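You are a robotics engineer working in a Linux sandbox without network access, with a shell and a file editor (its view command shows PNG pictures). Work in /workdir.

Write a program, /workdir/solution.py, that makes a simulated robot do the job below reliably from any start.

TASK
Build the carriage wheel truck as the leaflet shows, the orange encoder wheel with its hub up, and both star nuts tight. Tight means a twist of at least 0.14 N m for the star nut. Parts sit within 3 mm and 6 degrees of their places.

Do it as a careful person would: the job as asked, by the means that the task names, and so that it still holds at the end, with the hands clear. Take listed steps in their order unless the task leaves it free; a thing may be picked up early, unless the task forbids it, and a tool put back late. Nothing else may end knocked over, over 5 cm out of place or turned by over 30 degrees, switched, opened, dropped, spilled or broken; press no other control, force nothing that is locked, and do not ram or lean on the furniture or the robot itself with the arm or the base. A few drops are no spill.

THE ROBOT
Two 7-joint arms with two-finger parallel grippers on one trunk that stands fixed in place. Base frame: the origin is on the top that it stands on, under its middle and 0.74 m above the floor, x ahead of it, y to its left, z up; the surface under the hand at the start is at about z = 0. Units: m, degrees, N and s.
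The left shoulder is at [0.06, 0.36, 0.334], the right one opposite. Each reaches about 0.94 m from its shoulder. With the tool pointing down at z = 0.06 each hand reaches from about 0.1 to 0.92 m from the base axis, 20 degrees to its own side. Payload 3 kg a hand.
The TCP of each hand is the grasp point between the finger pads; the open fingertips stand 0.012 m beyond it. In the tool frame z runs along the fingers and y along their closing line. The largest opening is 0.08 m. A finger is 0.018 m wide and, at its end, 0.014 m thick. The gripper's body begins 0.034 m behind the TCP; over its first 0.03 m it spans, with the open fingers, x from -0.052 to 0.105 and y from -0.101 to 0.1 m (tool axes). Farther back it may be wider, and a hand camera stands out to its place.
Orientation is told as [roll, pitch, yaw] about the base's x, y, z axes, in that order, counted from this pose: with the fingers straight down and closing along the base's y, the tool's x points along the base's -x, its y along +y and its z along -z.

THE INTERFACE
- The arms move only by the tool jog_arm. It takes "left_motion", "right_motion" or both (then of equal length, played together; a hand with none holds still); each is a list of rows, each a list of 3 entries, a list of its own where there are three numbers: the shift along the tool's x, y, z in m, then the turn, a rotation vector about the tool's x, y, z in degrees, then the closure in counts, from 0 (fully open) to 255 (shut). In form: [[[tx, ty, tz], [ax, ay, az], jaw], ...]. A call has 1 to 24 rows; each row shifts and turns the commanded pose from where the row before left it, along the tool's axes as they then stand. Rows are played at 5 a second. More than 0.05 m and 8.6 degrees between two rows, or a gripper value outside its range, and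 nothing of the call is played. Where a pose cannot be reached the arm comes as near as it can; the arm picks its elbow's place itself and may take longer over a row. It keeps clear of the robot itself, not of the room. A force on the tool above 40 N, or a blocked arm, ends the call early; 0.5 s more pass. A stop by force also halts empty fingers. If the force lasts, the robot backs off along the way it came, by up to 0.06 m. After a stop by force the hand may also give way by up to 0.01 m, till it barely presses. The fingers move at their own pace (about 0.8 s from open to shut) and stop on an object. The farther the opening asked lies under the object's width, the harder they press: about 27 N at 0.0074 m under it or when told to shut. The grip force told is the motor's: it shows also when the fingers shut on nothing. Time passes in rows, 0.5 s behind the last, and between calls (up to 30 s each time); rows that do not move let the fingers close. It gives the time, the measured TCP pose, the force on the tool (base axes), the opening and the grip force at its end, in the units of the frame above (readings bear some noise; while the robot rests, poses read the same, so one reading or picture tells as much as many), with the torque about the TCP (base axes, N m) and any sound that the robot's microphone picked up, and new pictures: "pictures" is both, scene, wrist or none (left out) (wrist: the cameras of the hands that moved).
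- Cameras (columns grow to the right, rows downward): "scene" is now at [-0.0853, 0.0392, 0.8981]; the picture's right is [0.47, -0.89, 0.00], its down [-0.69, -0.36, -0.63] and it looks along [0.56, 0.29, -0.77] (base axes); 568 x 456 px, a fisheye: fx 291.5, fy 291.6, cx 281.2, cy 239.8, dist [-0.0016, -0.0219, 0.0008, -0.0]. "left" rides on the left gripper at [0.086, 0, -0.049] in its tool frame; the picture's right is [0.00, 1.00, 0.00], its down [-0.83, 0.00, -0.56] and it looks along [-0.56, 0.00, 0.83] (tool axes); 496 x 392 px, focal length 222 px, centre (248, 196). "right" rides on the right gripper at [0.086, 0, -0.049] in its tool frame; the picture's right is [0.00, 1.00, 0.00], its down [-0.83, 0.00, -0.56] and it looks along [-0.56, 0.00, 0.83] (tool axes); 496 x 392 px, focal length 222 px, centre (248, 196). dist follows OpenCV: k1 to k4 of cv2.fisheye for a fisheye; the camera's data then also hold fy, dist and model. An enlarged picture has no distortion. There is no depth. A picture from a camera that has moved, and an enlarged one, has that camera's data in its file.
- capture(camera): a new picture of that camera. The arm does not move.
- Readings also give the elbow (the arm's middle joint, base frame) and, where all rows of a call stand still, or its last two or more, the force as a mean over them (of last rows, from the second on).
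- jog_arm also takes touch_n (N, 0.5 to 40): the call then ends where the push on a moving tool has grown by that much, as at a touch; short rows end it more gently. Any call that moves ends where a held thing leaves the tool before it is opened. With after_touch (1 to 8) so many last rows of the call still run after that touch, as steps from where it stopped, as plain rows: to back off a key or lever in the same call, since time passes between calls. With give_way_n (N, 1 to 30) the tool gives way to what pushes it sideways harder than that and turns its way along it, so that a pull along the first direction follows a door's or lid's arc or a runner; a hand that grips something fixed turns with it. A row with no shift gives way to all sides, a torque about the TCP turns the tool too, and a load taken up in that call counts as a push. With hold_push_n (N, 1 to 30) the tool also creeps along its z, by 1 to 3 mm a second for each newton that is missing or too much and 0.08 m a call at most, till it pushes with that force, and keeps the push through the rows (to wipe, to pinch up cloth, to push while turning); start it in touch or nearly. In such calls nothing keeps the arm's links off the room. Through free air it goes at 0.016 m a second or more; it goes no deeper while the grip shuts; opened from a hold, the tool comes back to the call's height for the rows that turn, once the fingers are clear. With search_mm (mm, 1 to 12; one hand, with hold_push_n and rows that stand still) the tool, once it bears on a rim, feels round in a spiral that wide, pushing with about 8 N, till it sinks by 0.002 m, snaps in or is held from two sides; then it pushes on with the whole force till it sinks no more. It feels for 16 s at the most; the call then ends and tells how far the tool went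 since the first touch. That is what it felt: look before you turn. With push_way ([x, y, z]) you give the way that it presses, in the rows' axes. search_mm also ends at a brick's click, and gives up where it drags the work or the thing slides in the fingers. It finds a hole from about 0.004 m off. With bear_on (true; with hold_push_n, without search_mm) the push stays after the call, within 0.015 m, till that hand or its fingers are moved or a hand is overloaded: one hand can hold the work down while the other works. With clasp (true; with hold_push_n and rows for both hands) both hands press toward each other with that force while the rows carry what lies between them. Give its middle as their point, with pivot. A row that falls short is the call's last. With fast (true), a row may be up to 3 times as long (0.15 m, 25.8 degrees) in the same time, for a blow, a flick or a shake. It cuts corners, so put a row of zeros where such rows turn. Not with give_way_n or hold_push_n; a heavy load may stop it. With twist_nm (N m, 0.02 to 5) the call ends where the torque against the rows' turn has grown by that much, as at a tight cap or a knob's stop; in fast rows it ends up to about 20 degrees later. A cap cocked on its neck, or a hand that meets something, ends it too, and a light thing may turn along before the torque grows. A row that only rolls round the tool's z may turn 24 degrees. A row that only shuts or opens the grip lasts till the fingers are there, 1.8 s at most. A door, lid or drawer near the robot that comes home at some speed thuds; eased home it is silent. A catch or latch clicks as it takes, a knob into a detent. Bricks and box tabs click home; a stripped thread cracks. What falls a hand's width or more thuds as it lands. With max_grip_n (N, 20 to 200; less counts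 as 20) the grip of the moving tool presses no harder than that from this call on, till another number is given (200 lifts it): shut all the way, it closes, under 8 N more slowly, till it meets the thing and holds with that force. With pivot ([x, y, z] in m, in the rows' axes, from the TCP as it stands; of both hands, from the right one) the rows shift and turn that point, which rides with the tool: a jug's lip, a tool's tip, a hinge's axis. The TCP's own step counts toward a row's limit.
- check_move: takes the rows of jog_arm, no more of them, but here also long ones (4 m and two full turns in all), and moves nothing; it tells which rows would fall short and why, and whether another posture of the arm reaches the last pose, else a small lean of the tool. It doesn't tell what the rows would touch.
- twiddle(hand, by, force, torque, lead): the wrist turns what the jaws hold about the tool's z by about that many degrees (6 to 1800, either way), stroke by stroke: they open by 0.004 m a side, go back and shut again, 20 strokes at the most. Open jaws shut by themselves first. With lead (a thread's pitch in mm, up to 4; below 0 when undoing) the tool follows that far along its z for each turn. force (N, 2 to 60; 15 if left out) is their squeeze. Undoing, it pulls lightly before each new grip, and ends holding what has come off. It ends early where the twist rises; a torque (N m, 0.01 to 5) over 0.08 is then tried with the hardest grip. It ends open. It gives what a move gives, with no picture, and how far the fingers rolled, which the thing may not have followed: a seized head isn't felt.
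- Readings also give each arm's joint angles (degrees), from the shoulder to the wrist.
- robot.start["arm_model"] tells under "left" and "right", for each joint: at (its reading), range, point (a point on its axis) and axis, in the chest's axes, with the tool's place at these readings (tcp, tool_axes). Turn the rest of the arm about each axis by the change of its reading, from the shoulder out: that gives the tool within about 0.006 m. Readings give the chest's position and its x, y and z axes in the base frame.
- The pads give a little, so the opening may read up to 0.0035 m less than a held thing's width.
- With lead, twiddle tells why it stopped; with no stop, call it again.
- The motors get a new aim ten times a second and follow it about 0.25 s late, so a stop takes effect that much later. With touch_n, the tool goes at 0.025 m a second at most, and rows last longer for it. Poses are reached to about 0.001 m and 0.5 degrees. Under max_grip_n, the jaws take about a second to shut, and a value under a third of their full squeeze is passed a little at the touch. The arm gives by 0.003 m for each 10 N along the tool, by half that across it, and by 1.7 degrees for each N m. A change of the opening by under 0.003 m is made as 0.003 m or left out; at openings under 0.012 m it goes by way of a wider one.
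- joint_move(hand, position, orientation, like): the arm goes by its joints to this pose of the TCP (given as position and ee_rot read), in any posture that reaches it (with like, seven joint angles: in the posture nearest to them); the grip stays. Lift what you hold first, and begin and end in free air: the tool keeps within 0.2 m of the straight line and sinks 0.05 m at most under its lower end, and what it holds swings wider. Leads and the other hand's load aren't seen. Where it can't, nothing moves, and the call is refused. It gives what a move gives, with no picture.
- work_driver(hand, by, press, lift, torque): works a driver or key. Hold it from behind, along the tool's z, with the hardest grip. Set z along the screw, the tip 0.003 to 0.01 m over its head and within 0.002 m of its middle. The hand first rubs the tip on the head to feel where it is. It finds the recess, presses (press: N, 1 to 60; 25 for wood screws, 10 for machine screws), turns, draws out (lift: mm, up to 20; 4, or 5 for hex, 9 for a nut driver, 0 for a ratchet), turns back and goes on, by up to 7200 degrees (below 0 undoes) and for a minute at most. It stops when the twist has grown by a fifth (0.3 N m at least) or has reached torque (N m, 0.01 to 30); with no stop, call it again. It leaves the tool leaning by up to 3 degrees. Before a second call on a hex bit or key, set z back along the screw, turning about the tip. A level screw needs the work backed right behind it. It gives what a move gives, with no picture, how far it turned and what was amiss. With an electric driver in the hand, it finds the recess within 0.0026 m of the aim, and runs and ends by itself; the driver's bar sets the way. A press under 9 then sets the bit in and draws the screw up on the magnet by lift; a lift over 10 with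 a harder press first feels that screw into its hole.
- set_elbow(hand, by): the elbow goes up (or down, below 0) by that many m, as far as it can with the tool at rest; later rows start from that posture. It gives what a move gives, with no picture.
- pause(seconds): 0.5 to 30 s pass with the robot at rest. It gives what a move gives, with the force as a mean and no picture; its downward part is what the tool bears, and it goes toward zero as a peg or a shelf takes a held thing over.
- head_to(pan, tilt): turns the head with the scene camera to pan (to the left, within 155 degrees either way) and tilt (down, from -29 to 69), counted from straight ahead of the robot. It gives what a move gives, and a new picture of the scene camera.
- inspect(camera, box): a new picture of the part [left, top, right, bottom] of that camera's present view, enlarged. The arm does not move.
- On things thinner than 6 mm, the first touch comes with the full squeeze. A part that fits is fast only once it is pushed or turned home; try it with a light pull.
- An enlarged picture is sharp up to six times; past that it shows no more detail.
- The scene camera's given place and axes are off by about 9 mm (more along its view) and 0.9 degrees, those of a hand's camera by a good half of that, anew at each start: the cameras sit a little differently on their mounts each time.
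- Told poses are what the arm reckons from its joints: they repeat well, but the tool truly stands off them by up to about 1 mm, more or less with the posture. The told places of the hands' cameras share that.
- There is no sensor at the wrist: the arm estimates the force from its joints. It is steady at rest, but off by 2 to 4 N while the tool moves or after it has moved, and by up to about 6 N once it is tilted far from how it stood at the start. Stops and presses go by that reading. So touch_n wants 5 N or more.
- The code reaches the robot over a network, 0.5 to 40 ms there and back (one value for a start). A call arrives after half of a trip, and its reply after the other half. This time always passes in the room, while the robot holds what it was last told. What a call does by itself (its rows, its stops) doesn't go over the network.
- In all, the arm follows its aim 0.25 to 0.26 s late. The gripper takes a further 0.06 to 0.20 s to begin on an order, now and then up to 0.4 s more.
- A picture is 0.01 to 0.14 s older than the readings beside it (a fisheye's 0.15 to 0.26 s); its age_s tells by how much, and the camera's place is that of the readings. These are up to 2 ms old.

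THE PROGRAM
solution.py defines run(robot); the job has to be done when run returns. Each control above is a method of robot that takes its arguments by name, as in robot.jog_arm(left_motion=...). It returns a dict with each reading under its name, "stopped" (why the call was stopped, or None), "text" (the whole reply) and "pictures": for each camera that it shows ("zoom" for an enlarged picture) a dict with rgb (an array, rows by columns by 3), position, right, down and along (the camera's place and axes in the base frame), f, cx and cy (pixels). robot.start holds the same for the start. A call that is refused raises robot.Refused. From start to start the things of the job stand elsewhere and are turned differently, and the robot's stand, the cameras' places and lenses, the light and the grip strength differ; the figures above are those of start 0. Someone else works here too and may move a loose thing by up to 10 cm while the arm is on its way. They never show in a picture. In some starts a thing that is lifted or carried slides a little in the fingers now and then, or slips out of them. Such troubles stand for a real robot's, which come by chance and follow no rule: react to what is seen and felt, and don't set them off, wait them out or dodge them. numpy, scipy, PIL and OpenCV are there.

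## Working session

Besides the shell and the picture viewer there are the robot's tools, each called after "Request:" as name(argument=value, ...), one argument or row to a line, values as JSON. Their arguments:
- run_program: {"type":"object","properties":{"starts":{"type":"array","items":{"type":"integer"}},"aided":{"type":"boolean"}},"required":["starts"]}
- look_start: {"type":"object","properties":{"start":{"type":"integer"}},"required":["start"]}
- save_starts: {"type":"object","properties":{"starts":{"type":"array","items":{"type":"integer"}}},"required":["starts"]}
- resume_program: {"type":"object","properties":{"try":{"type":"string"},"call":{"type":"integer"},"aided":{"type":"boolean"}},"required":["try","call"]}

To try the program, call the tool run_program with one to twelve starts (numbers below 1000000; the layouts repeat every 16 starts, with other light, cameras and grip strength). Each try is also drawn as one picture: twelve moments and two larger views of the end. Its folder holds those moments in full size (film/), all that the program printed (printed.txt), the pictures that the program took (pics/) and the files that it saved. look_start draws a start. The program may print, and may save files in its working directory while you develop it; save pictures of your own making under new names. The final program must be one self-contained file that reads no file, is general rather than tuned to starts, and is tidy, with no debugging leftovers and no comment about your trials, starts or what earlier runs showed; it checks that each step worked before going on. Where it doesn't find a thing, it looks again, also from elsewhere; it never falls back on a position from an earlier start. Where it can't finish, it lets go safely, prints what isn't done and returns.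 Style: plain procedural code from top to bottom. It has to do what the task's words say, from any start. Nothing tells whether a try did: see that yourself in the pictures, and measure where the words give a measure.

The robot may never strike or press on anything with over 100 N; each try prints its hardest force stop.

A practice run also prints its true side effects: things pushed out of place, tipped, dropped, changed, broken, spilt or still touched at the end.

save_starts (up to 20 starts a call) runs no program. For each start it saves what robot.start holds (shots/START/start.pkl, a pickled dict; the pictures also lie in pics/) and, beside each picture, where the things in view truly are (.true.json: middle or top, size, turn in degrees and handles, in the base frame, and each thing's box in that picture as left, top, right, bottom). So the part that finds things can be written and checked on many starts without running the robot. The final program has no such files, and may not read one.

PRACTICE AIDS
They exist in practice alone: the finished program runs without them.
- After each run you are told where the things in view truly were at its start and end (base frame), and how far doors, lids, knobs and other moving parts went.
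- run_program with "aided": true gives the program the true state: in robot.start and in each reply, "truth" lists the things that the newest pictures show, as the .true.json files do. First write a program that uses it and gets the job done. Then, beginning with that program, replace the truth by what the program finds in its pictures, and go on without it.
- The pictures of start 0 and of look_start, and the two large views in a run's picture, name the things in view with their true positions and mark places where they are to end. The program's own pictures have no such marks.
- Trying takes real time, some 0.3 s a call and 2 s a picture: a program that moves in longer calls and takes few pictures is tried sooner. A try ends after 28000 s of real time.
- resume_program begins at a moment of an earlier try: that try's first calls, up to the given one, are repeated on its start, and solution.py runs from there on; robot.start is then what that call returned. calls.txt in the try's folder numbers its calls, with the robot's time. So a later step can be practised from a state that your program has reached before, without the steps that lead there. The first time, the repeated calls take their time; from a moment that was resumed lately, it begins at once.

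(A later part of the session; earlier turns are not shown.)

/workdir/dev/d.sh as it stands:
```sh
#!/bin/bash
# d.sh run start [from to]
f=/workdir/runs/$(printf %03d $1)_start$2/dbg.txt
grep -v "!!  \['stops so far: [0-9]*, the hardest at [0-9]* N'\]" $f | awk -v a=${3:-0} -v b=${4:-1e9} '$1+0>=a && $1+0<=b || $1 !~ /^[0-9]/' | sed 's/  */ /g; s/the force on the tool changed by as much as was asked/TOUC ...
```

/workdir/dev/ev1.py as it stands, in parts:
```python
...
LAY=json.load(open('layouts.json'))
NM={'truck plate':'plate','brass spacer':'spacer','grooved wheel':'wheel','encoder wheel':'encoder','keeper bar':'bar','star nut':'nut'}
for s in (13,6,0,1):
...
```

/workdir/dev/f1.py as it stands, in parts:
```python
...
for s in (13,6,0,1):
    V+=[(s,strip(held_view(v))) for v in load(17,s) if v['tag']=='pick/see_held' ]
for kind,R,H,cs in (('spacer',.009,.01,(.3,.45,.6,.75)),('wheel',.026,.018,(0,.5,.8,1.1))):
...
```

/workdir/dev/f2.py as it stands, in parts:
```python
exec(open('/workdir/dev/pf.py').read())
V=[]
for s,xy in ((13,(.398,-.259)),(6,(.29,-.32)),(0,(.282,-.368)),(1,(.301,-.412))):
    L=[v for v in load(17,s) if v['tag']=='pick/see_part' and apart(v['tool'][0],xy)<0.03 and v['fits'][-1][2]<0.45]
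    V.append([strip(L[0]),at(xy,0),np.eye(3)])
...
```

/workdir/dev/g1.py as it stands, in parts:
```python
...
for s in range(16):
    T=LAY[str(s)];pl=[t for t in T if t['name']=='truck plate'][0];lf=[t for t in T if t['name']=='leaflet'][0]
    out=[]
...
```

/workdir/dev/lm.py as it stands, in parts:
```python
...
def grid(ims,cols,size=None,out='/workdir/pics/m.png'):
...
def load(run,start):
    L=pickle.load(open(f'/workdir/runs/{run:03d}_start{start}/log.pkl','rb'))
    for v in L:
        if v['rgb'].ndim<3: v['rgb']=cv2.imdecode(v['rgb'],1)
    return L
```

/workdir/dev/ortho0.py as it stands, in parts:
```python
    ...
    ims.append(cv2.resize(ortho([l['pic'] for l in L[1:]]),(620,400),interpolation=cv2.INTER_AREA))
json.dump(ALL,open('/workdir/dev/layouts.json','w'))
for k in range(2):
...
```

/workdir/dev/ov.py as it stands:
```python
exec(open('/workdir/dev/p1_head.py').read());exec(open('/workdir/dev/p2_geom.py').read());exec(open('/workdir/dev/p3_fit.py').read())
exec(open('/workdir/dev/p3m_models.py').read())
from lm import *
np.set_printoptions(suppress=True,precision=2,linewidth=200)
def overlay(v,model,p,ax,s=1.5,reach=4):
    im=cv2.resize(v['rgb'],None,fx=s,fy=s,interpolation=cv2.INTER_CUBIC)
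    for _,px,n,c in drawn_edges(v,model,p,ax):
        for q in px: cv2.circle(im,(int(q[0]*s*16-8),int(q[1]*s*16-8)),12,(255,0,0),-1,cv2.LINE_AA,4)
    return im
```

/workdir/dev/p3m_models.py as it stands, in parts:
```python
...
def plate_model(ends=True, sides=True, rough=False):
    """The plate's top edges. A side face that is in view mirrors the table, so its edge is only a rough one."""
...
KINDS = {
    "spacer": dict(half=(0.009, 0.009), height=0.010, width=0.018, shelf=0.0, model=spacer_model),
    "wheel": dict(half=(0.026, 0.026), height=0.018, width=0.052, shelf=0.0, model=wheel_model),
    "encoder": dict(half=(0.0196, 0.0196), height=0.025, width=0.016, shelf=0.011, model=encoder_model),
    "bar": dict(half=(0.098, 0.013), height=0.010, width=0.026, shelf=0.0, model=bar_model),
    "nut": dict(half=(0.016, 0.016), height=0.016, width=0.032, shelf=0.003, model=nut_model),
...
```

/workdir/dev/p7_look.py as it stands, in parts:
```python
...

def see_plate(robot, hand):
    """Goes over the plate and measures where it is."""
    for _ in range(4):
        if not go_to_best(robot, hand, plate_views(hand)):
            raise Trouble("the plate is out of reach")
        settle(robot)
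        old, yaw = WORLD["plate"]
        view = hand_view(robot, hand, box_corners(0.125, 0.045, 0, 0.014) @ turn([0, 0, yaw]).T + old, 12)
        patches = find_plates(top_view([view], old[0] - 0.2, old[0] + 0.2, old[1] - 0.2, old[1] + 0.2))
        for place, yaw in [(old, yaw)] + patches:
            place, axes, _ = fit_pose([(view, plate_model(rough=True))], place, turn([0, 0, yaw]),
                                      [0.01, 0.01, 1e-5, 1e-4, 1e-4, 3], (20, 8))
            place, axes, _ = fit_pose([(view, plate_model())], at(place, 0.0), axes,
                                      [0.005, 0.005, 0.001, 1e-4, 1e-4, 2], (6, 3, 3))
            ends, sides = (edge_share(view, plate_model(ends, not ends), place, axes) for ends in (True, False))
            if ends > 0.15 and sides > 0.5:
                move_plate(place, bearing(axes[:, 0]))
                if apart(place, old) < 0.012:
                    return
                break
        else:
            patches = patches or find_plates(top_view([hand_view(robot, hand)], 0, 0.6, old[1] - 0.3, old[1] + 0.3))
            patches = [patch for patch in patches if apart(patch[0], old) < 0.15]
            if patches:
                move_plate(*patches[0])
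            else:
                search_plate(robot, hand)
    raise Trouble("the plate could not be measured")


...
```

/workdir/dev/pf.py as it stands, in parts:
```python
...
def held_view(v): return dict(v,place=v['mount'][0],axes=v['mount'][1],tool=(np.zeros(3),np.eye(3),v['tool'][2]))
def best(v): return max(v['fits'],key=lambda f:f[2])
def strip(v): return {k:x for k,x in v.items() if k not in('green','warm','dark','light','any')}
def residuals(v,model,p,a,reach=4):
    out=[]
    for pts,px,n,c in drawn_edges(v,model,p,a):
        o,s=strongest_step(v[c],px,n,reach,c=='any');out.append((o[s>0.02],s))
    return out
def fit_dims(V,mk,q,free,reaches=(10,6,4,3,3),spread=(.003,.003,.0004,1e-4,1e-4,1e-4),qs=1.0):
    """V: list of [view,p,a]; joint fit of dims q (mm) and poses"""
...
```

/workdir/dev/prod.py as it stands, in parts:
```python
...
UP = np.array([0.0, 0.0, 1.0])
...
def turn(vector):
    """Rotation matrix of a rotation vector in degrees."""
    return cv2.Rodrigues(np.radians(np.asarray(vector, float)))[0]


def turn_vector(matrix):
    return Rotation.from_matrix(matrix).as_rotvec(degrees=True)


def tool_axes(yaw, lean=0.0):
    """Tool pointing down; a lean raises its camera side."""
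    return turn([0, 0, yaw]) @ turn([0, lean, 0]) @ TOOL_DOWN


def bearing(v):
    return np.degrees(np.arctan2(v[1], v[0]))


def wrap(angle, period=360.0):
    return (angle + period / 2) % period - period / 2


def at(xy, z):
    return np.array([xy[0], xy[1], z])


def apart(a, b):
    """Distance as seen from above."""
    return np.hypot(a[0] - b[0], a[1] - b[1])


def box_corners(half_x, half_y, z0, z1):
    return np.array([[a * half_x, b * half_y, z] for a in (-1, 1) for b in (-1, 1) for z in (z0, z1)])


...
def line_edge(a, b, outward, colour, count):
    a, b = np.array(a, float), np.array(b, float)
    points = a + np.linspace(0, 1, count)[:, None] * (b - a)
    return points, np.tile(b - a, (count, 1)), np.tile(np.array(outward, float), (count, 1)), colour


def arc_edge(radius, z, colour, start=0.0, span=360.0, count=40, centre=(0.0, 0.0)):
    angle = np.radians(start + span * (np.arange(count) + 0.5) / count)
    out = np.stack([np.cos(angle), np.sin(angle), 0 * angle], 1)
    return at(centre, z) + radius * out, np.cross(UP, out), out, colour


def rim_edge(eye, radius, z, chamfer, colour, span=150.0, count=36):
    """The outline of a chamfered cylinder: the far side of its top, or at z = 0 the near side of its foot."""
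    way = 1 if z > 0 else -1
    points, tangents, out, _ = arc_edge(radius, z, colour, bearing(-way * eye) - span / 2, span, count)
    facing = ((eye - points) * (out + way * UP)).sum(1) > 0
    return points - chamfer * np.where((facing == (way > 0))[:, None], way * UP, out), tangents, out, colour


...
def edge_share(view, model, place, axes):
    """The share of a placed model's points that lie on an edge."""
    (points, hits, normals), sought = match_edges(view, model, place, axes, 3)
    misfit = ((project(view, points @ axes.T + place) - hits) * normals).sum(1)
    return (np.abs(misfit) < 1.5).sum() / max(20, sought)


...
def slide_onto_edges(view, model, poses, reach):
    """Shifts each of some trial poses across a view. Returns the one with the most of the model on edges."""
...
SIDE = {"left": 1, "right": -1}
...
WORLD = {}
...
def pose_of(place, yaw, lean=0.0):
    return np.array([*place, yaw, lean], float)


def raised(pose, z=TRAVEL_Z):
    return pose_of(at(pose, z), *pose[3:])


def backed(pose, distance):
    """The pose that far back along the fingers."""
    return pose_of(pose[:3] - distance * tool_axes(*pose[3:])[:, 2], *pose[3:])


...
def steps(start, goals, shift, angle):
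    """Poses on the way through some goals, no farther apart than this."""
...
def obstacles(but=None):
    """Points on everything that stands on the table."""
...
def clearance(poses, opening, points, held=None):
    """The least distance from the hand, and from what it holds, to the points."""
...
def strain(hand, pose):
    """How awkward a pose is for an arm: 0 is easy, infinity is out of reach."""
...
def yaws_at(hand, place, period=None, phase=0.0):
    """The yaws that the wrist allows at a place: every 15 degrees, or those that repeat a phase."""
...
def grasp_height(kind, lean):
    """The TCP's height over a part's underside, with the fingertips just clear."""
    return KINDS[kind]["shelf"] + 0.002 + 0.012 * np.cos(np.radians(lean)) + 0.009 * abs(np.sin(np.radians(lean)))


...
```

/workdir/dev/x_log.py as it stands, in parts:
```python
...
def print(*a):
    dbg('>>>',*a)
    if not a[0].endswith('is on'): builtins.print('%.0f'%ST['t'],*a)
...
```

View /workdir/runs/018_start2/film.png

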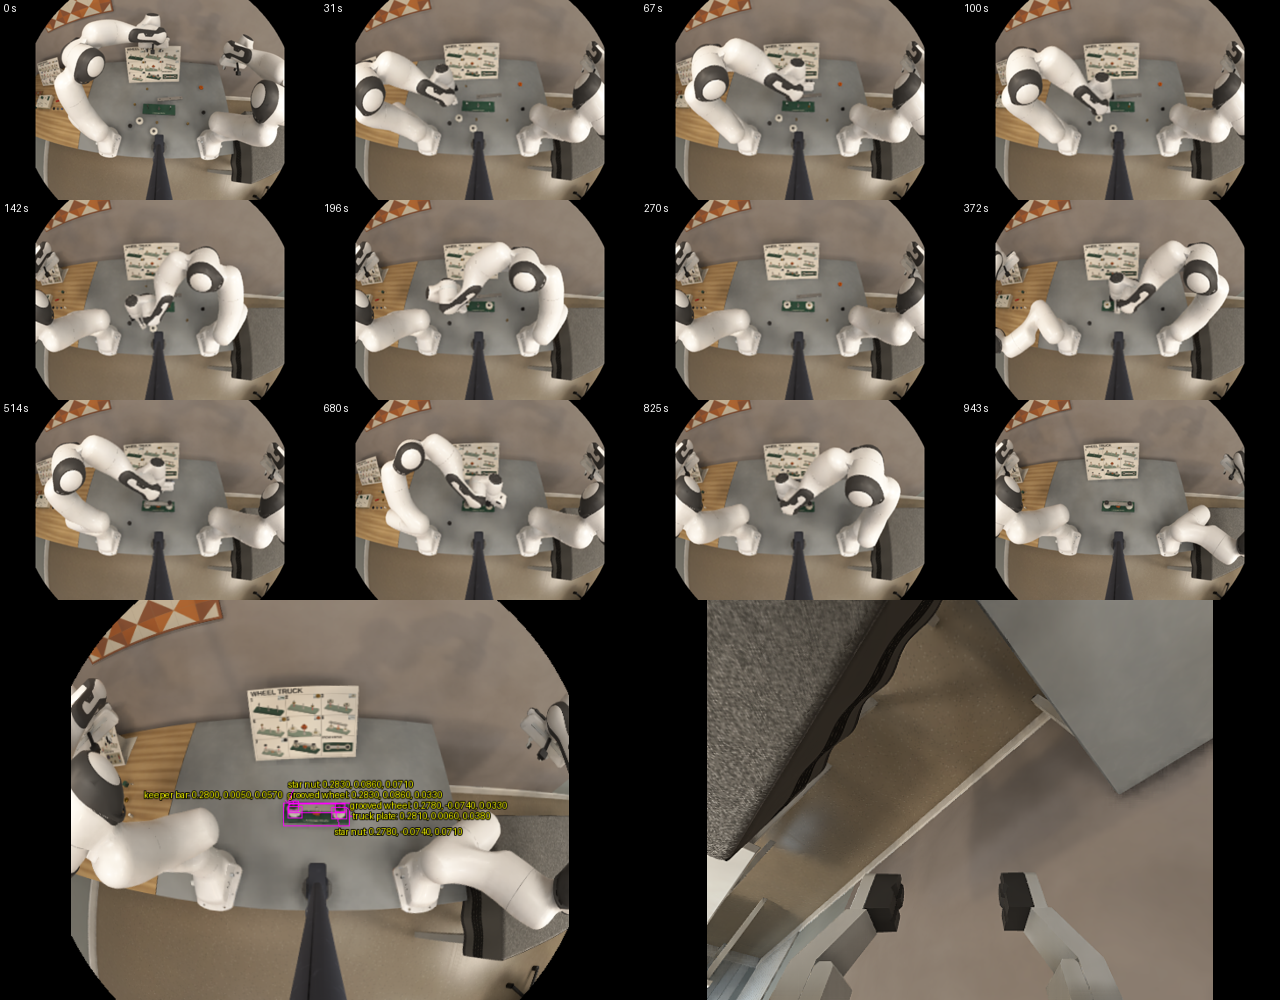

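```bash
cd /workdir/dev; cat > gw.py <<'E'
exec(open('/workdir/dev/prod.py').read())
import json
np.set_printoptions(suppress=True,precision=2,linewidth=200)
LAY=json.load(open('/workdir/dev/layouts.json'))
NM={'brass spacer':'spacer','grooved wheel':'wheel','encoder wheel':'encoder','keeper bar':'bar','star nut':'nut'}
def world(s,upto):
    T=LAY[str(s)];pl=[t for t in T if t['name']=='truck plate'][0];lf=[t for t in T if t['name']=='leaflet'][0]
    n=turn([0,0,lf['yaw']+90])[:,0];edge=at(np.array(lf['centre'])-n*0.0965,0)
    stack = [("spacer", 0.014), ("wheel", 0.024), ("spacer", 0.042)]
    seats = [(kind, stud, z) for kind, z in stack for stud in (-1, 1)]+[("encoder", 0, 0.026), ("bar", 0, 0.052), ("nut", -1, 0.062), ("nut", 1, 0.062)]
    S=[dict(kind=k,stud=st,z=z,filled=i<upto,tight=False) for i,(k,st,z) in enumerate(seats)]
    left={x['kind'] for x in S if not x['filled']}
    WORLD.update(plate=(at(pl['centre'],0),pl['yaw']),leaflet=(edge,lf['yaw']+90),failed=[],seats=S,
       loose=[dict(kind=NM[t['name']],place=at(t['centre'],0),yaw=t['yaw'],score=3) for t in T if NM.get(t['name']) in left])
def draw(s,extra=()):
    im=np.full((700,1100,3),255,np.uint8);f=lambda p:(int(550-p[1]*1000),int(650-p[0]*1000))
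    for p in obstacles(): cv2.circle(im,f(p),2,(int(min(255,p[2]*2500)),0,0) if p[2]>0.045 else (150,150,150),-1)
    for pts,c in extra:
        cv2.polylines(im,[np.array([f(p) for p in pts])],True,c,2)
    cv2.putText(im,str(s),(20,80),0,2.5,(0,0,0),4);return im
E
cat > g2.py <<'E'
exec(open('gw.py').read());from lm import grid
ims=[]
for s in range(16):
    world(s,7);b=[p for p in WORLD['loose'] if p['kind']=='bar'][0];pts=obstacles(but=b);o=[]
    for off in (-0.08,-0.04,-0.02,0,0.02,0.04,0.08):
        c=b['place']+off*turn([0,0,b['yaw']])[:,0];r=[]
        for lean in (0,15,30):
            cl=[clearance(steps(raised(backed(g,.06)),[backed(g,.06),g],.02,15),0.038,pts) for h in SIDE for y in yaws_at(h,c,180,b['yaw']) for g in [pose_of(at(c,grasp_height('bar',lean)),y,lean)] if strain(h,g)<np.inf]
            r.append('%2.0f'%(min(99,max(cl+[-0.001])*1000)))
        o.append(','.join(r))
    print('%2d'%s,' | '.join(o))
    g=pose_of(b['place'],b['yaw']);ims.append(draw(s,[(box_corners(.028,.105,0,0)[[0,2,6,4]]@tool_axes(b['yaw']).T+b['place'],(0,160,0))]))
for i,a in enumerate(ims): ims[i]=cv2.resize(a,(484,308),interpolation=cv2.INTER_AREA)
cv2.imwrite('/workdir/pics/m.png',np.vstack([np.hstack(ims[i:i+4]) for i in range(0,16,4)])[...,::-1])
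E
python3 g2.py
```

```text
 0  3,22,32 |  0, 0, 0 |  0, 0, 0 |  0, 0, 0 |  0, 0, 0 |  0, 0, 0 |  0, 0, 0
 1  0, 0, 1 |  1, 5, 8 |  6, 9,12 |  9,13, 6 |  9, 9, 5 |  6,12,10 |  1, 1, 1
 2 41,45,44 |  6,18,20 |  0, 9,14 |  0, 0, 5 |  0, 0, 0 |  0, 0, 0 |  0, 0, 0
 3 53,46,40 | 35,30,24 | 27,22,17 | 20,27,10 | 14,18, 4 |  6,11, 0 |  0, 2, 3
 4  0, 2, 0 |  3, 5, 3 |  4, 6, 5 |  6, 8, 8 |  8,10,11 | 10,12, 4 | 35,45,13
 5  0, 0, 9 |  0, 0, 0 |  0, 0, 0 |  0, 0, 0 |  0, 0, 0 |  0, 0, 0 |  1, 4, 6
 6  0, 0, 0 |  0, 0, 0 |  0, 0, 0 |  0, 0, 0 |  0, 0, 5 |  3,14, 0 | 43,53, 0
 7  0, 0, 0 |  0, 0, 0 |  0, 0, 0 |  0, 0, 0 |  0, 0, 0 |  0, 0, 0 |  0, 0, 0
 8 49,62,63 | 32,40,47 | 32,35,37 | 32,25,27 | 31, 6,17 | 11, 0, 5 |  0, 0, 0
 9  0, 0, 0 |  0, 0, 0 |  0, 0, 0 |  0, 0, 0 |  0, 0, 0 |  0, 0, 0 |  0, 0, 0
10 40,52,63 | 32,37,41 | 32,32,31 | 32,34,34 | 32,39,29 | 34,29,16 | 14,16,24
11  4, 8,12 | 14,18,21 | 18,22,25 | 22,27,27 | 26,31,24 | 31,30,22 | 34,37,38
12  0, 0, 0 |  0, 0, 0 |  0, 0, 0 |  0, 0, 0 |  0, 0, 0 |  0, 0, 0 |  0, 0, 0
13  5, 5, 5 |  6,10,14 | 14,14,13 | 15,17,16 | 15,18,18 | 15,18,13 | 14,17,19
14 32,33,31 | 33,43,51 | 40,52,62 | 53,65,76 | 69,81,93 | 87,99,99 | 99,99,99
15  0, 0, 0 |  0, 0, 0 |  0, 0, 0 |  0, 1, 0 |  0, 0, 1 |  0, 0, 0 |  6,15,18
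```

View /workdir/pics/m.png

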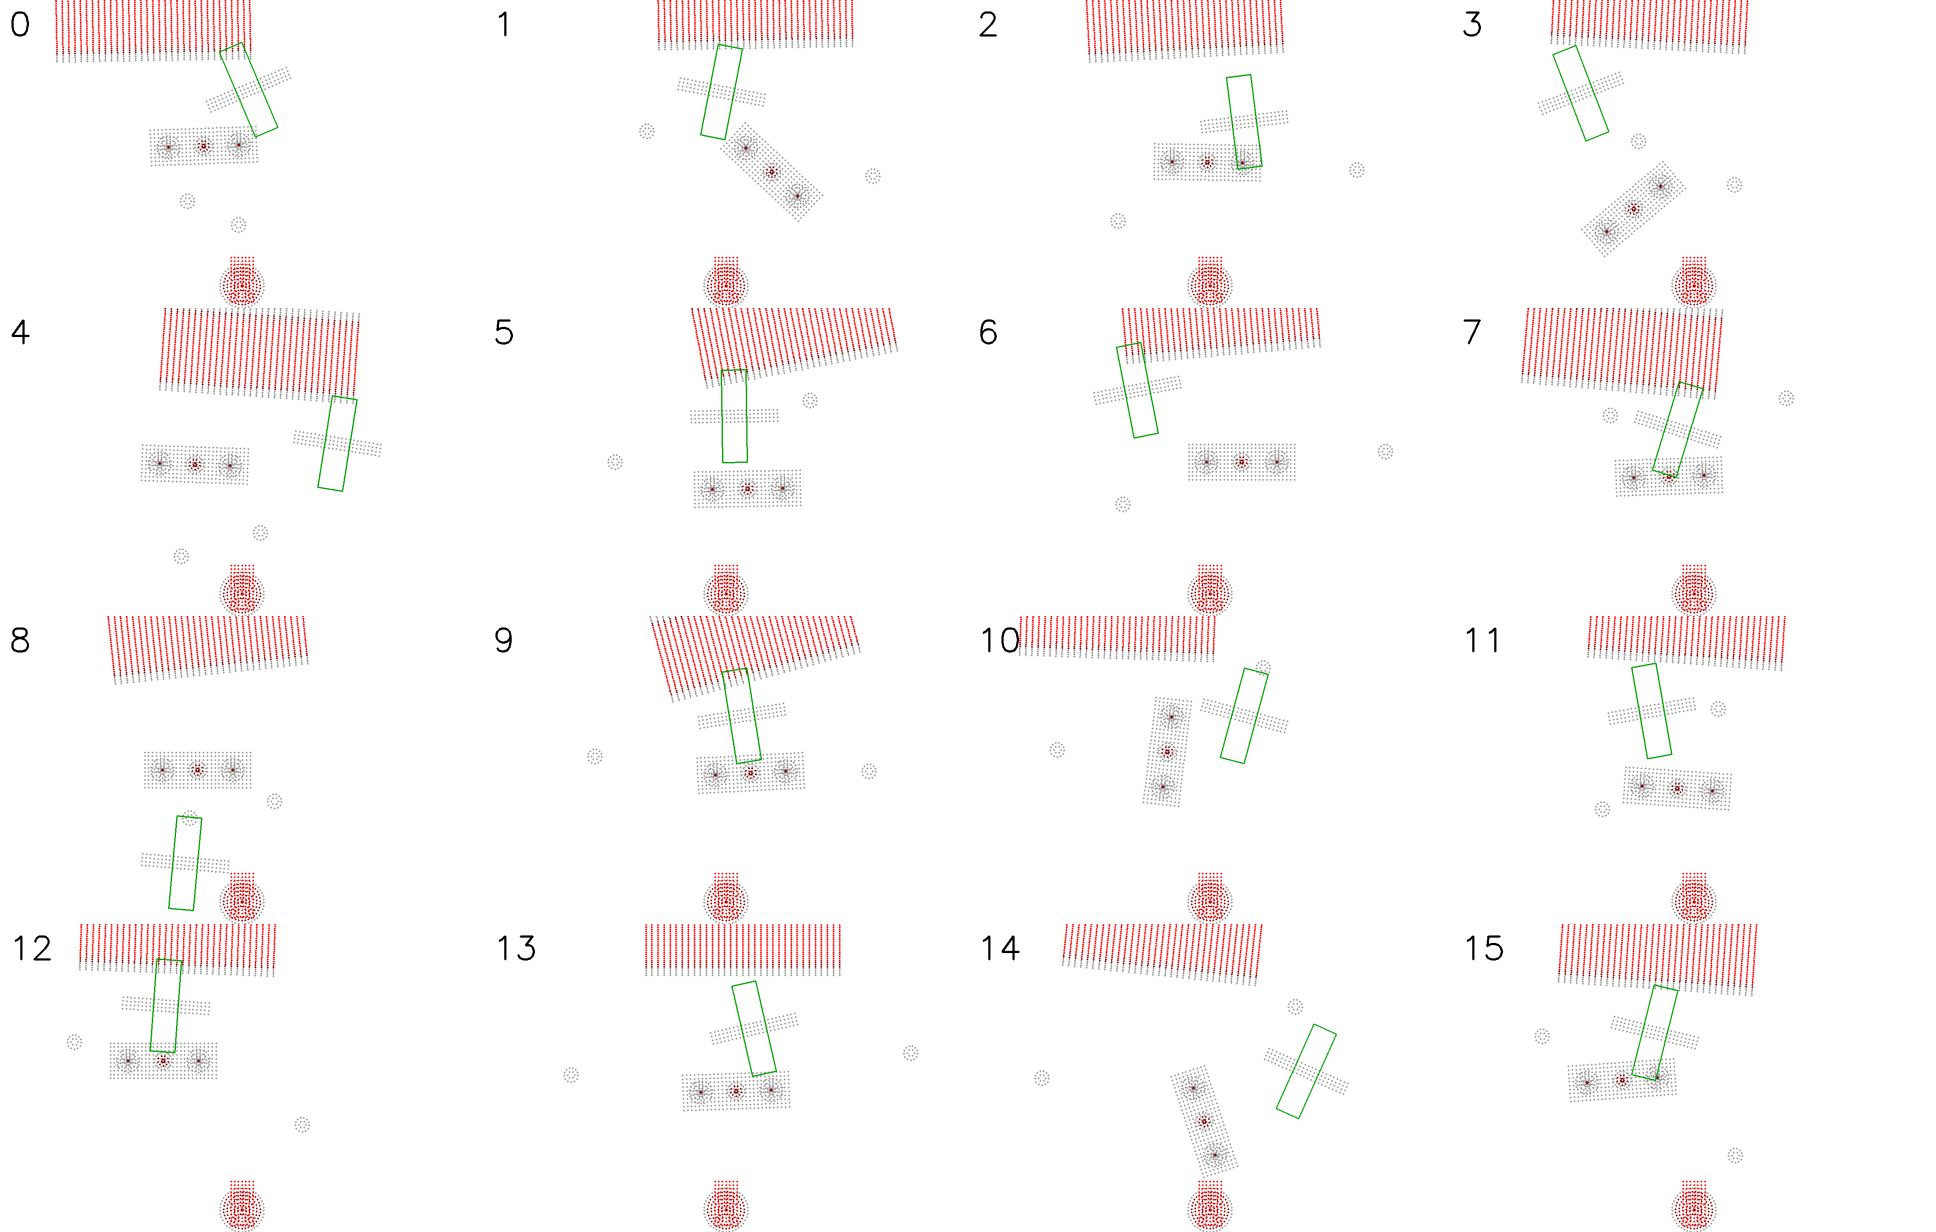

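```bash
cd /workdir/dev; cat > sh1.py <<'E'
exec(open('/workdir/dev/pf.py').read())
L=load(18,13);L1=load(18,10);L2=load(18,2)
ims=[]
for X in (L,L1):
    v=[v for v in X if v['tag'].endswith('see_plate') and v['held'] and v['held']['kind']=='bar'][0]
    p,a,s=v['fits'][1]
    print(v['t'],p*1000,s,[edge_share(v,plate_model(e,not e),p,a) for e in (True,False)])
    ims.append(overlay(v,plate_model(),p,a))
v=L2[96];ims.append(overlay(v,plate_model(rough=True),*v['fits'][-1][:2]))
for i in (81,97,108):
    v=L2[i];ims.append(overlay(held_view(v),KINDS[v['held']['kind']]['model'],*best(v)[:2]))
grid(ims,3,660)
E
python3 sh1.py; for s in 13 6 2 5 7 10; do ./d.sh 18 $s | grep -a "stays" | awk '{printf "%s ", $NF}'; echo; done; for s in 13 6 2 5 7 10; do ./d.sh 18 $s | grep -a "!!" | grep -av "rolled" | cut -c1-150; done
```

```text
387.2 [268.91 -23.25  -0.26] 0.4305555555555556 [np.float64(0.3958333333333333), np.float64(0.46875)]
314.9 [341.17  97.08  -0.05] 0.3958333333333333 [np.float64(0.3958333333333333), np.float64(0.3645833333333333)]
0.74 0.75 0.34 0.64 0.57 0.62 0.62 
0.77 0.82 0.46 0.36 0.56 0.53 0.57 
0.87 0.83 0.37 0.46 0.59 0.63 0.74 0.37 0.58 0.62 
0.68 0.96 0.91 0.35 0.57 0.71 0.78 
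0.81 0.85 0.95 0.46 0.57 0.97 0.74 
0.77 0.90 0.77 0.75 0.31 0.47 0.31 
 357.4 #405 !! ['row 3 (right hand): TOUCH'] [('[269.3 -23.0 83.0 y87.9 l-0.1]', 0.0151, [-0.1, 0.5, -1.5])]
 422.0 #472 !! ['row 7 (right hand): TOUCH'] [('[420.8 -59.8 13.8 y39.5 l-0.4]', 0.0259, [1.5, -3.5, -0.5])]
 476.8 #534 !! ['row 7 (right hand): TOUCH'] [('[419.6 -60.4 13.6 y39.8 l0.3]', 0.0259, [-0.6, -1.9, 1.6])]
 528.6 #592 !! ['row 7 (right hand): TOUCH'] [('[420.8 -59.1 13.6 y39.6 l-0.4]', 0.0259, [-1.1, 0.3, -1.6])]
 589.8 #660 !! ['row 7 (right hand): TOUCH'] [('[421.4 -59.8 13.6 y39.5 l0.3]', 0.0259, [1.1, -0.7, 0.8])]
 641.9 #718 !! ['row 7 (right hand): TOUCH'] [('[420.5 -59.9 13.8 y39.6 l0.6]', 0.0259, [-0.8, -2.0, 1.2])]
 703.8 #788 !! ['row 7 (right hand): TOUCH'] [('[421.7 -58.8 13.5 y39.8 l0.0]', 0.0259, [1.1, -0.3, 0.9])]
 755.5 #846 !! ['row 7 (right hand): TOUCH'] [('[421.4 -58.6 15.0 y39.5 l0.3]', 0.0259, [-1.4, -1.2, 2.4])]
 377.2 #386 !! ['row 4 (right hand): TOUCH'] [('[281.2 7.4 71.8 y89.3 l1.1]', 0.015, [0.7, -2.1, -0.5])]
 378.2 #387 !! ['row 3 (right hand): TOUCH'] [('[281.2 7.4 71.6 y89.3 l1.1]', 0.015, [0.1, -2.3, 0.0])]
 418.4 #422 !! ['row 7 (left hand): TOUCH'] [('[329.9 301.0 16.3 y-42.6 l45.1]', 0.026, [1.2, 0.8, 0.5])]
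 478.5 #484 !! ['left hand out of reach, approached as far as the arm can: row 12 (row 12: the arm would meet the other arm; short by 0.006 m and 0.0 
 505.6 #514 !! ['row 3 (left hand): TOUCH'] [('[279.8 -76.2 91.6 y-93.5 l0.8]', 0.031, [0.1, 0.5, -0.1])]
 740.3 #629 !! ['row 3 (right hand): TOUCH'] [('[282.6 86.0 88.7 y93.7 l15.2]', 0.0312, [0.2, -1.1, 0.6])]
 340.2 #411 !! ['row 7 (right hand): TOUCH'] [('[331.8 -148.9 13.3 y67.9 l0.1]', 0.0259, [0.3, 0.3, 0.1])]
 390.5 #475 !! ['row 7 (right hand): TOUCH'] [('[330.6 -149.9 13.6 y67.6 l-0.2]', 0.0259, [-0.3, 0.5, 0.0])]
 439.6 #537 !! ['row 7 (right hand): TOUCH'] [('[329.5 -149.4 13.8 y68.1 l0.0]', 0.0259, [0.1, 0.7, 0.4])]
 483.4 #595 !! ['row 7 (right hand): TOUCH'] [('[330.6 -148.4 13.7 y68.0 l0.5]', 0.0259, [-1.0, -0.5, 0.9])]
 527.8 #655 !! ['row 7 (right hand): TOUCH'] [('[331.3 -148.8 14.3 y67.8 l-0.0]', 0.0259, [-1.1, 0.2, 2.6])]
 571.5 #713 !! ['row 7 (right hand): TOUCH'] [('[330.7 -149.9 13.8 y68.1 l-0.2]', 0.0259, [-0.4, 0.1, 0.6])]
 617.7 #773 !! ['row 7 (right hand): TOUCH'] [('[330.6 -150.0 13.5 y67.6 l0.0]', 0.0259, [-0.2, 0.2, 0.8])]
```

View /workdir/pics/m.png

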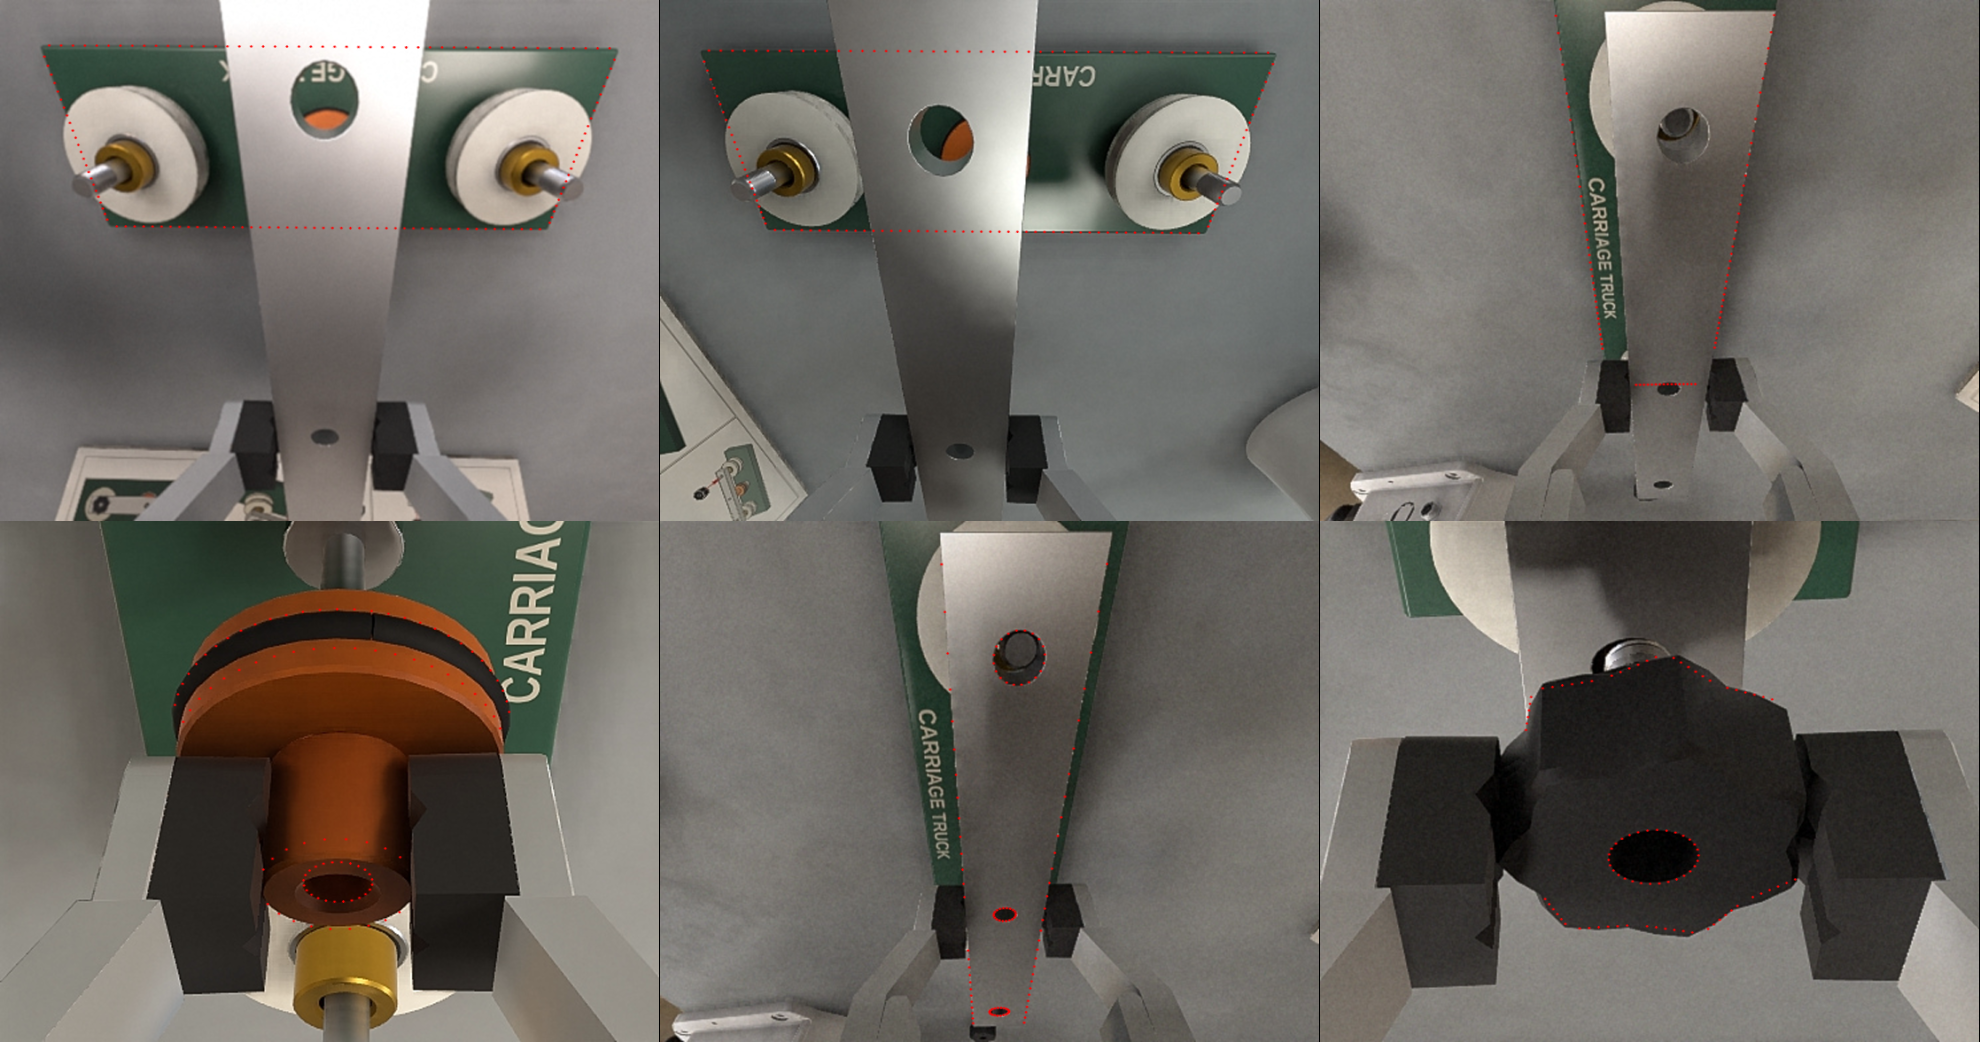

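```bash
cd /workdir/dev; cat > f3.py <<'E'
exec(open('/workdir/dev/pf.py').read())
import json
LAY=json.load(open('layouts.json'))
V=[]
for s in (13,6,2,5,7,10):
    L=load(18,s);c=[t['centre'] for t in LAY[str(s)] if t['name']=='encoder wheel'][0]
    for v in L:
        if v['tag']=='pick/see_part' and apart(v['fits'][-1][0],c)<0.004: V.append([strip(v),*v['fits'][-1][:2]]);V[-1][1]=at(V[-1][1],0)
        if v['tag']=='pick/see_held' and v['held']['kind']=='encoder':
            t=v['tool'];h=v['held'];V.append([strip(v),at(t[0]+t[1]@h['place'],0),np.eye(3)])
def mk(q):
    q=np.array(q)/1e3
    def m(e):
        near=bearing(e);steep=e[2]>1.3*np.hypot(*e[:2])
        ed=[arc_edge(q[0],q[1],'warm',near-70,140,36),arc_edge(q[2],q[3],'dark',near-70,140,30),arc_edge(q[4],q[5],'dark',count=24)]
        if steep: ed+=[rim_edge(e,q[0],q[6],q[7],'warm',150,30)]
        else: ed+=[rim_edge(e,q[0],0,q[7],'warm',100,24),rim_edge(e,q[8],q[9],q[7],'warm',120,20)]
        return ed
    return m
q=[18.5,8,19.6,5,3.4,24.3,11,0.5,8,25]
for x in V:
    p,a=slide_onto_edges(x[0],mk(q),[(x[1],np.eye(3))],12);e=x[0]['place'];x[1]=e+(p-e)*(0-e[2])/(p-e)[2]
q,P=fit_dims(V,mk,q,[0,1,2,3,4,5,6,7,8,9],reaches=(12,8,5,4,3,3),qs=1);print(q)
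ims=[]
for (v,_,_),(p,a) in zip(V,P):
    m=mk(q)
    print(v['tag'][-4:],p*1e3,'%.2f'%edge_share(v,m,p,a),[(round(float(np.median(o)),1),len(o)) for o,s in residuals(v,m,p,a,6) if len(o)])
    ims.append(overlay(v,m,p,a,1.5))
grid(ims[:6],3,660)
E
time python3 f3.py
```

```text
[18.46  7.19 19.49  4.68  3.5  24.29 11.13  0.52  8.   25.03]
part [ 397.4 -257.9   -0.3] 0.99 [(0.1, 36), (-0.2, 30), (-0.1, 24), (0.0, 30)]
part [ 396.94 -258.23   -0.17] 0.91 [(0.2, 36), (-0.4, 30), (-0.1, 22), (-0.1, 20)]
held [ 396.53 -258.08   -0.25] 0.97 [(0.0, 36), (0.0, 30), (-0.1, 24), (-0.0, 24), (-0.1, 20)]
part [ 289.24 -320.22    0.07] 1.00 [(-0.3, 36), (0.4, 30), (-0.1, 24), (-0.1, 30)]
part [ 288.95 -320.19   -0.02] 0.99 [(0.0, 36), (0.1, 30), (0.0, 24), (-0.0, 30)]
held [ 289.11 -320.16    0.07] 0.89 [(0.2, 35), (-0.5, 30), (0.1, 24), (-4.5, 1)]
part [ 490.23 -344.82   -0.13] 1.00 [(0.0, 36), (-0.1, 30), (0.1, 24), (-0.1, 30)]
part [ 489.87 -345.09    0.19] 1.00 [(-0.0, 36), (-0.0, 30), (0.2, 24), (0.0, 24), (0.0, 20)]
held [ 490.39 -345.59    0.13] 0.98 [(-0.2, 36), (0.4, 30), (-0.1, 24), (-0.0, 24), (-0.1, 20)]
part [ 409.04 -308.54   -0.02] 0.99 [(0.1, 36), (-0.2, 30), (0.1, 24), (-0.0, 30)]
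part [ 409.17 -308.87    0.04] 1.00 [(0.1, 36), (-0.2, 30), (0.1, 24), (-0.0, 24), (0.1, 20)]
held [ 409.   -309.11    0.12] 0.96 [(-0.1, 36), (0.2, 30), (-0.3, 24), (-0.1, 24), (-0.0, 20)]
part [ 305.27 -339.23    0.05] 0.99 [(-0.1, 36), (-0.0, 30), (0.1, 24), (0.1, 30)]
part [ 305.19 -338.89    0.17] 1.00 [(-0.0, 36), (-0.1, 30), (0.2, 23), (0.0, 24), (0.1, 20)]
held [ 305.37 -338.64    0.3 ] 0.96 [(-0.2, 36), (0.4, 30), (-0.4, 24), (-0.0, 24), (-0.0, 20)]
part [106.64  77.14  -0.01] 0.94 [(-2.5, 34), (-0.1, 30), (0.0, 24), (0.1, 30)]
part [106.52  77.14  -0.04] 1.00 [(0.1, 36), (-0.3, 30), (0.2, 24), (-0.0, 24), (0.1, 20)]
held [106.85  77.52   0.01] 0.98 [(-0.1, 36), (0.2, 30), (-0.2, 24), (0.0, 24), (-0.0, 20)]
real	0m25.014s
user	0m28.355s
sys	0m0.236s
```

View /workdir/pics/m.png

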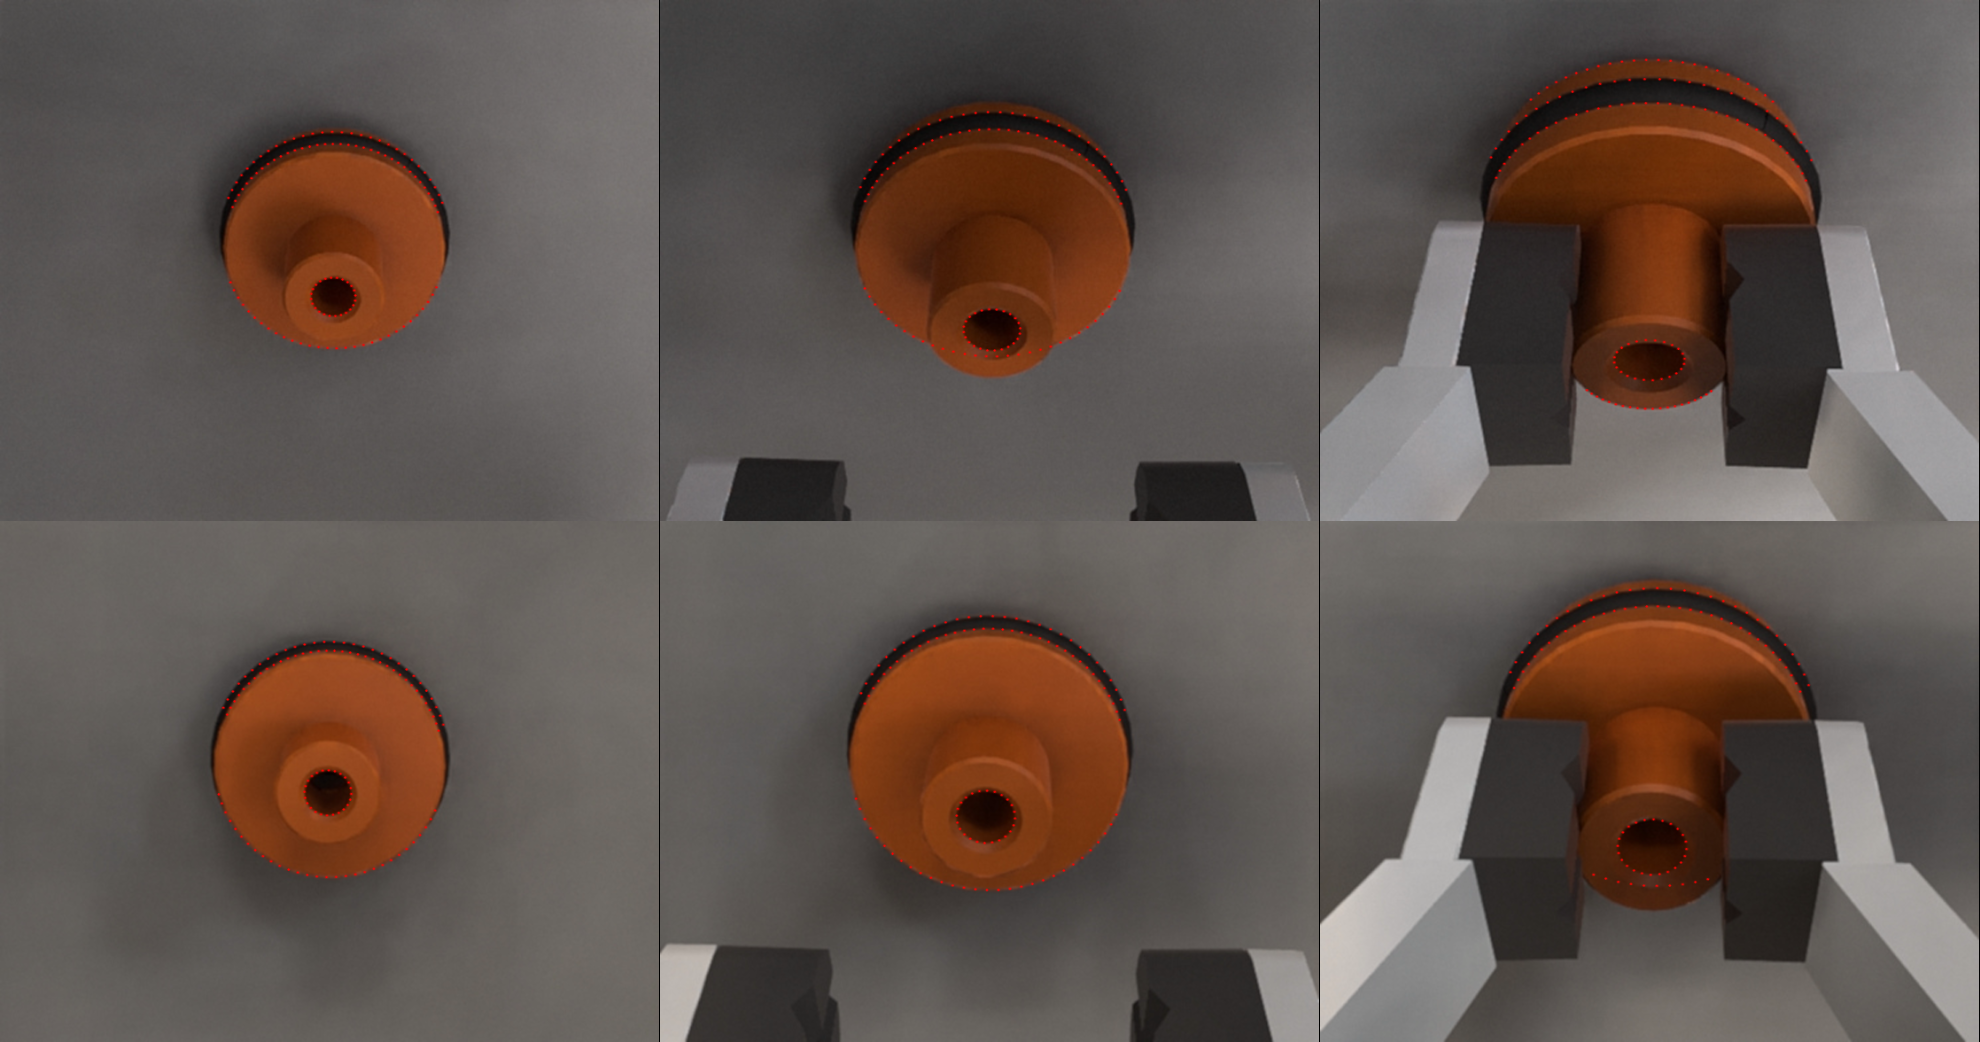

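```bash
cd /workdir/dev; cat > f4.py <<'E'
exec(open('/workdir/dev/pf.py').read())
L=load(18,2);V=[]
for i in (101,102,114,115): V.append([strip(L[i]),at(L[i]['fits'][-1][0],0),L[i]['fits'][-1][1]])
for i in (103,105,106,116,118,119):
    v=L[i];t=v['tool'];p,a,_=best(v);V.append([strip(v),t[0]+t[1]@p,turn([0,0,bearing(t[1]@a[:,0])])])
def mk(q):
    q=np.array(q)/1e3
    def m(eye):
        edges = [arc_edge(q[0], 0.016, "dark", count=30)]
        for tip in np.arange(7) * 360 / 7:
            for valley in (tip - 180 / 7, tip + 180 / 7):
                u,w=turn([0, 0, tip])[:, 0], turn([0, 0, valley])[:, 0]
                off = abs(wrap(bearing(u+w) - bearing(eye)))
                if off>105: a,b=u*q[1]+q[3]*UP,w*q[2]+q[3]*UP
                elif off<55: a,b=u*q[4]+q[6]*UP,w*q[5]+q[6]*UP
                else: continue
                edges.append(line_edge(0.85 * a + 0.15 * b, 0.15 * a + 0.85 * b, u+w, "dark", 6))
        return edges
    return m
q=[4.3,16,13.2,15,16,13.2,5]
q,P=fit_dims(V,mk,q,range(7) and [0,1,2,3,4,5,6],reaches=(10,8,5,4,3,3),qs=1.5,spread=(.003,.003,.0005,.3,.3,4));print(q)
ims=[]
for (v,p0,_),(p,a) in zip(V,P):
    m=mk(q)
    print(v['tag'][-4:],p*1e3,(p-p0)*1e3,turn_vector(a)[:2],'%.2f'%edge_share(v,m,p,a))
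    ims.append(overlay(v,m,p,a,1.5))
grid([ims[i] for i in (0,1,3,4,5,7)],3,660)
E
time python3 f4.py
```

```text
[ 4.29 15.87 13.48 15.46 15.56 12.76  4.03]
part [ 263.72 -334.66    0.02] [-0.05 -0.07  0.02] [-0.04  0.12] 0.89
part [ 263.34 -334.18    0.33] [-0.05 -0.03  0.33] [-0.09  0.16] 0.91
part [146.83 208.95   1.86] [-0.54  0.09  1.86] [ 0.02 -0.03] 0.87
part [146.78 208.84   0.86] [-0.43  0.    0.86] [0.18 0.83] 0.87
held [ 263.57 -335.02    0.26] [-0.15 -1.05 -0.46] [-0.92  0.21] 0.94
held [279.21 -74.91 103.55] [ 0.1  -0.76 -0.58] [-0.13  0.36] 0.91
held [279.72 -75.73  83.25] [ 0.06 -1.24 -1.  ] [ 0.03 -0.32] 0.91
held [146.97 209.31   0.92] [-0.01 -0.02 -0.3 ] [-0.05  0.4 ] 0.88
held [282.54  85.04 102.38] [-0.05  0.05 -0.42] [-0.51  1.17] 0.81
held [282.56  85.16  84.17] [-0.01  0.28 -0.69] [-0.47  1.09] 0.89
real	0m20.501s
user	0m23.789s
sys	0m0.088s
```

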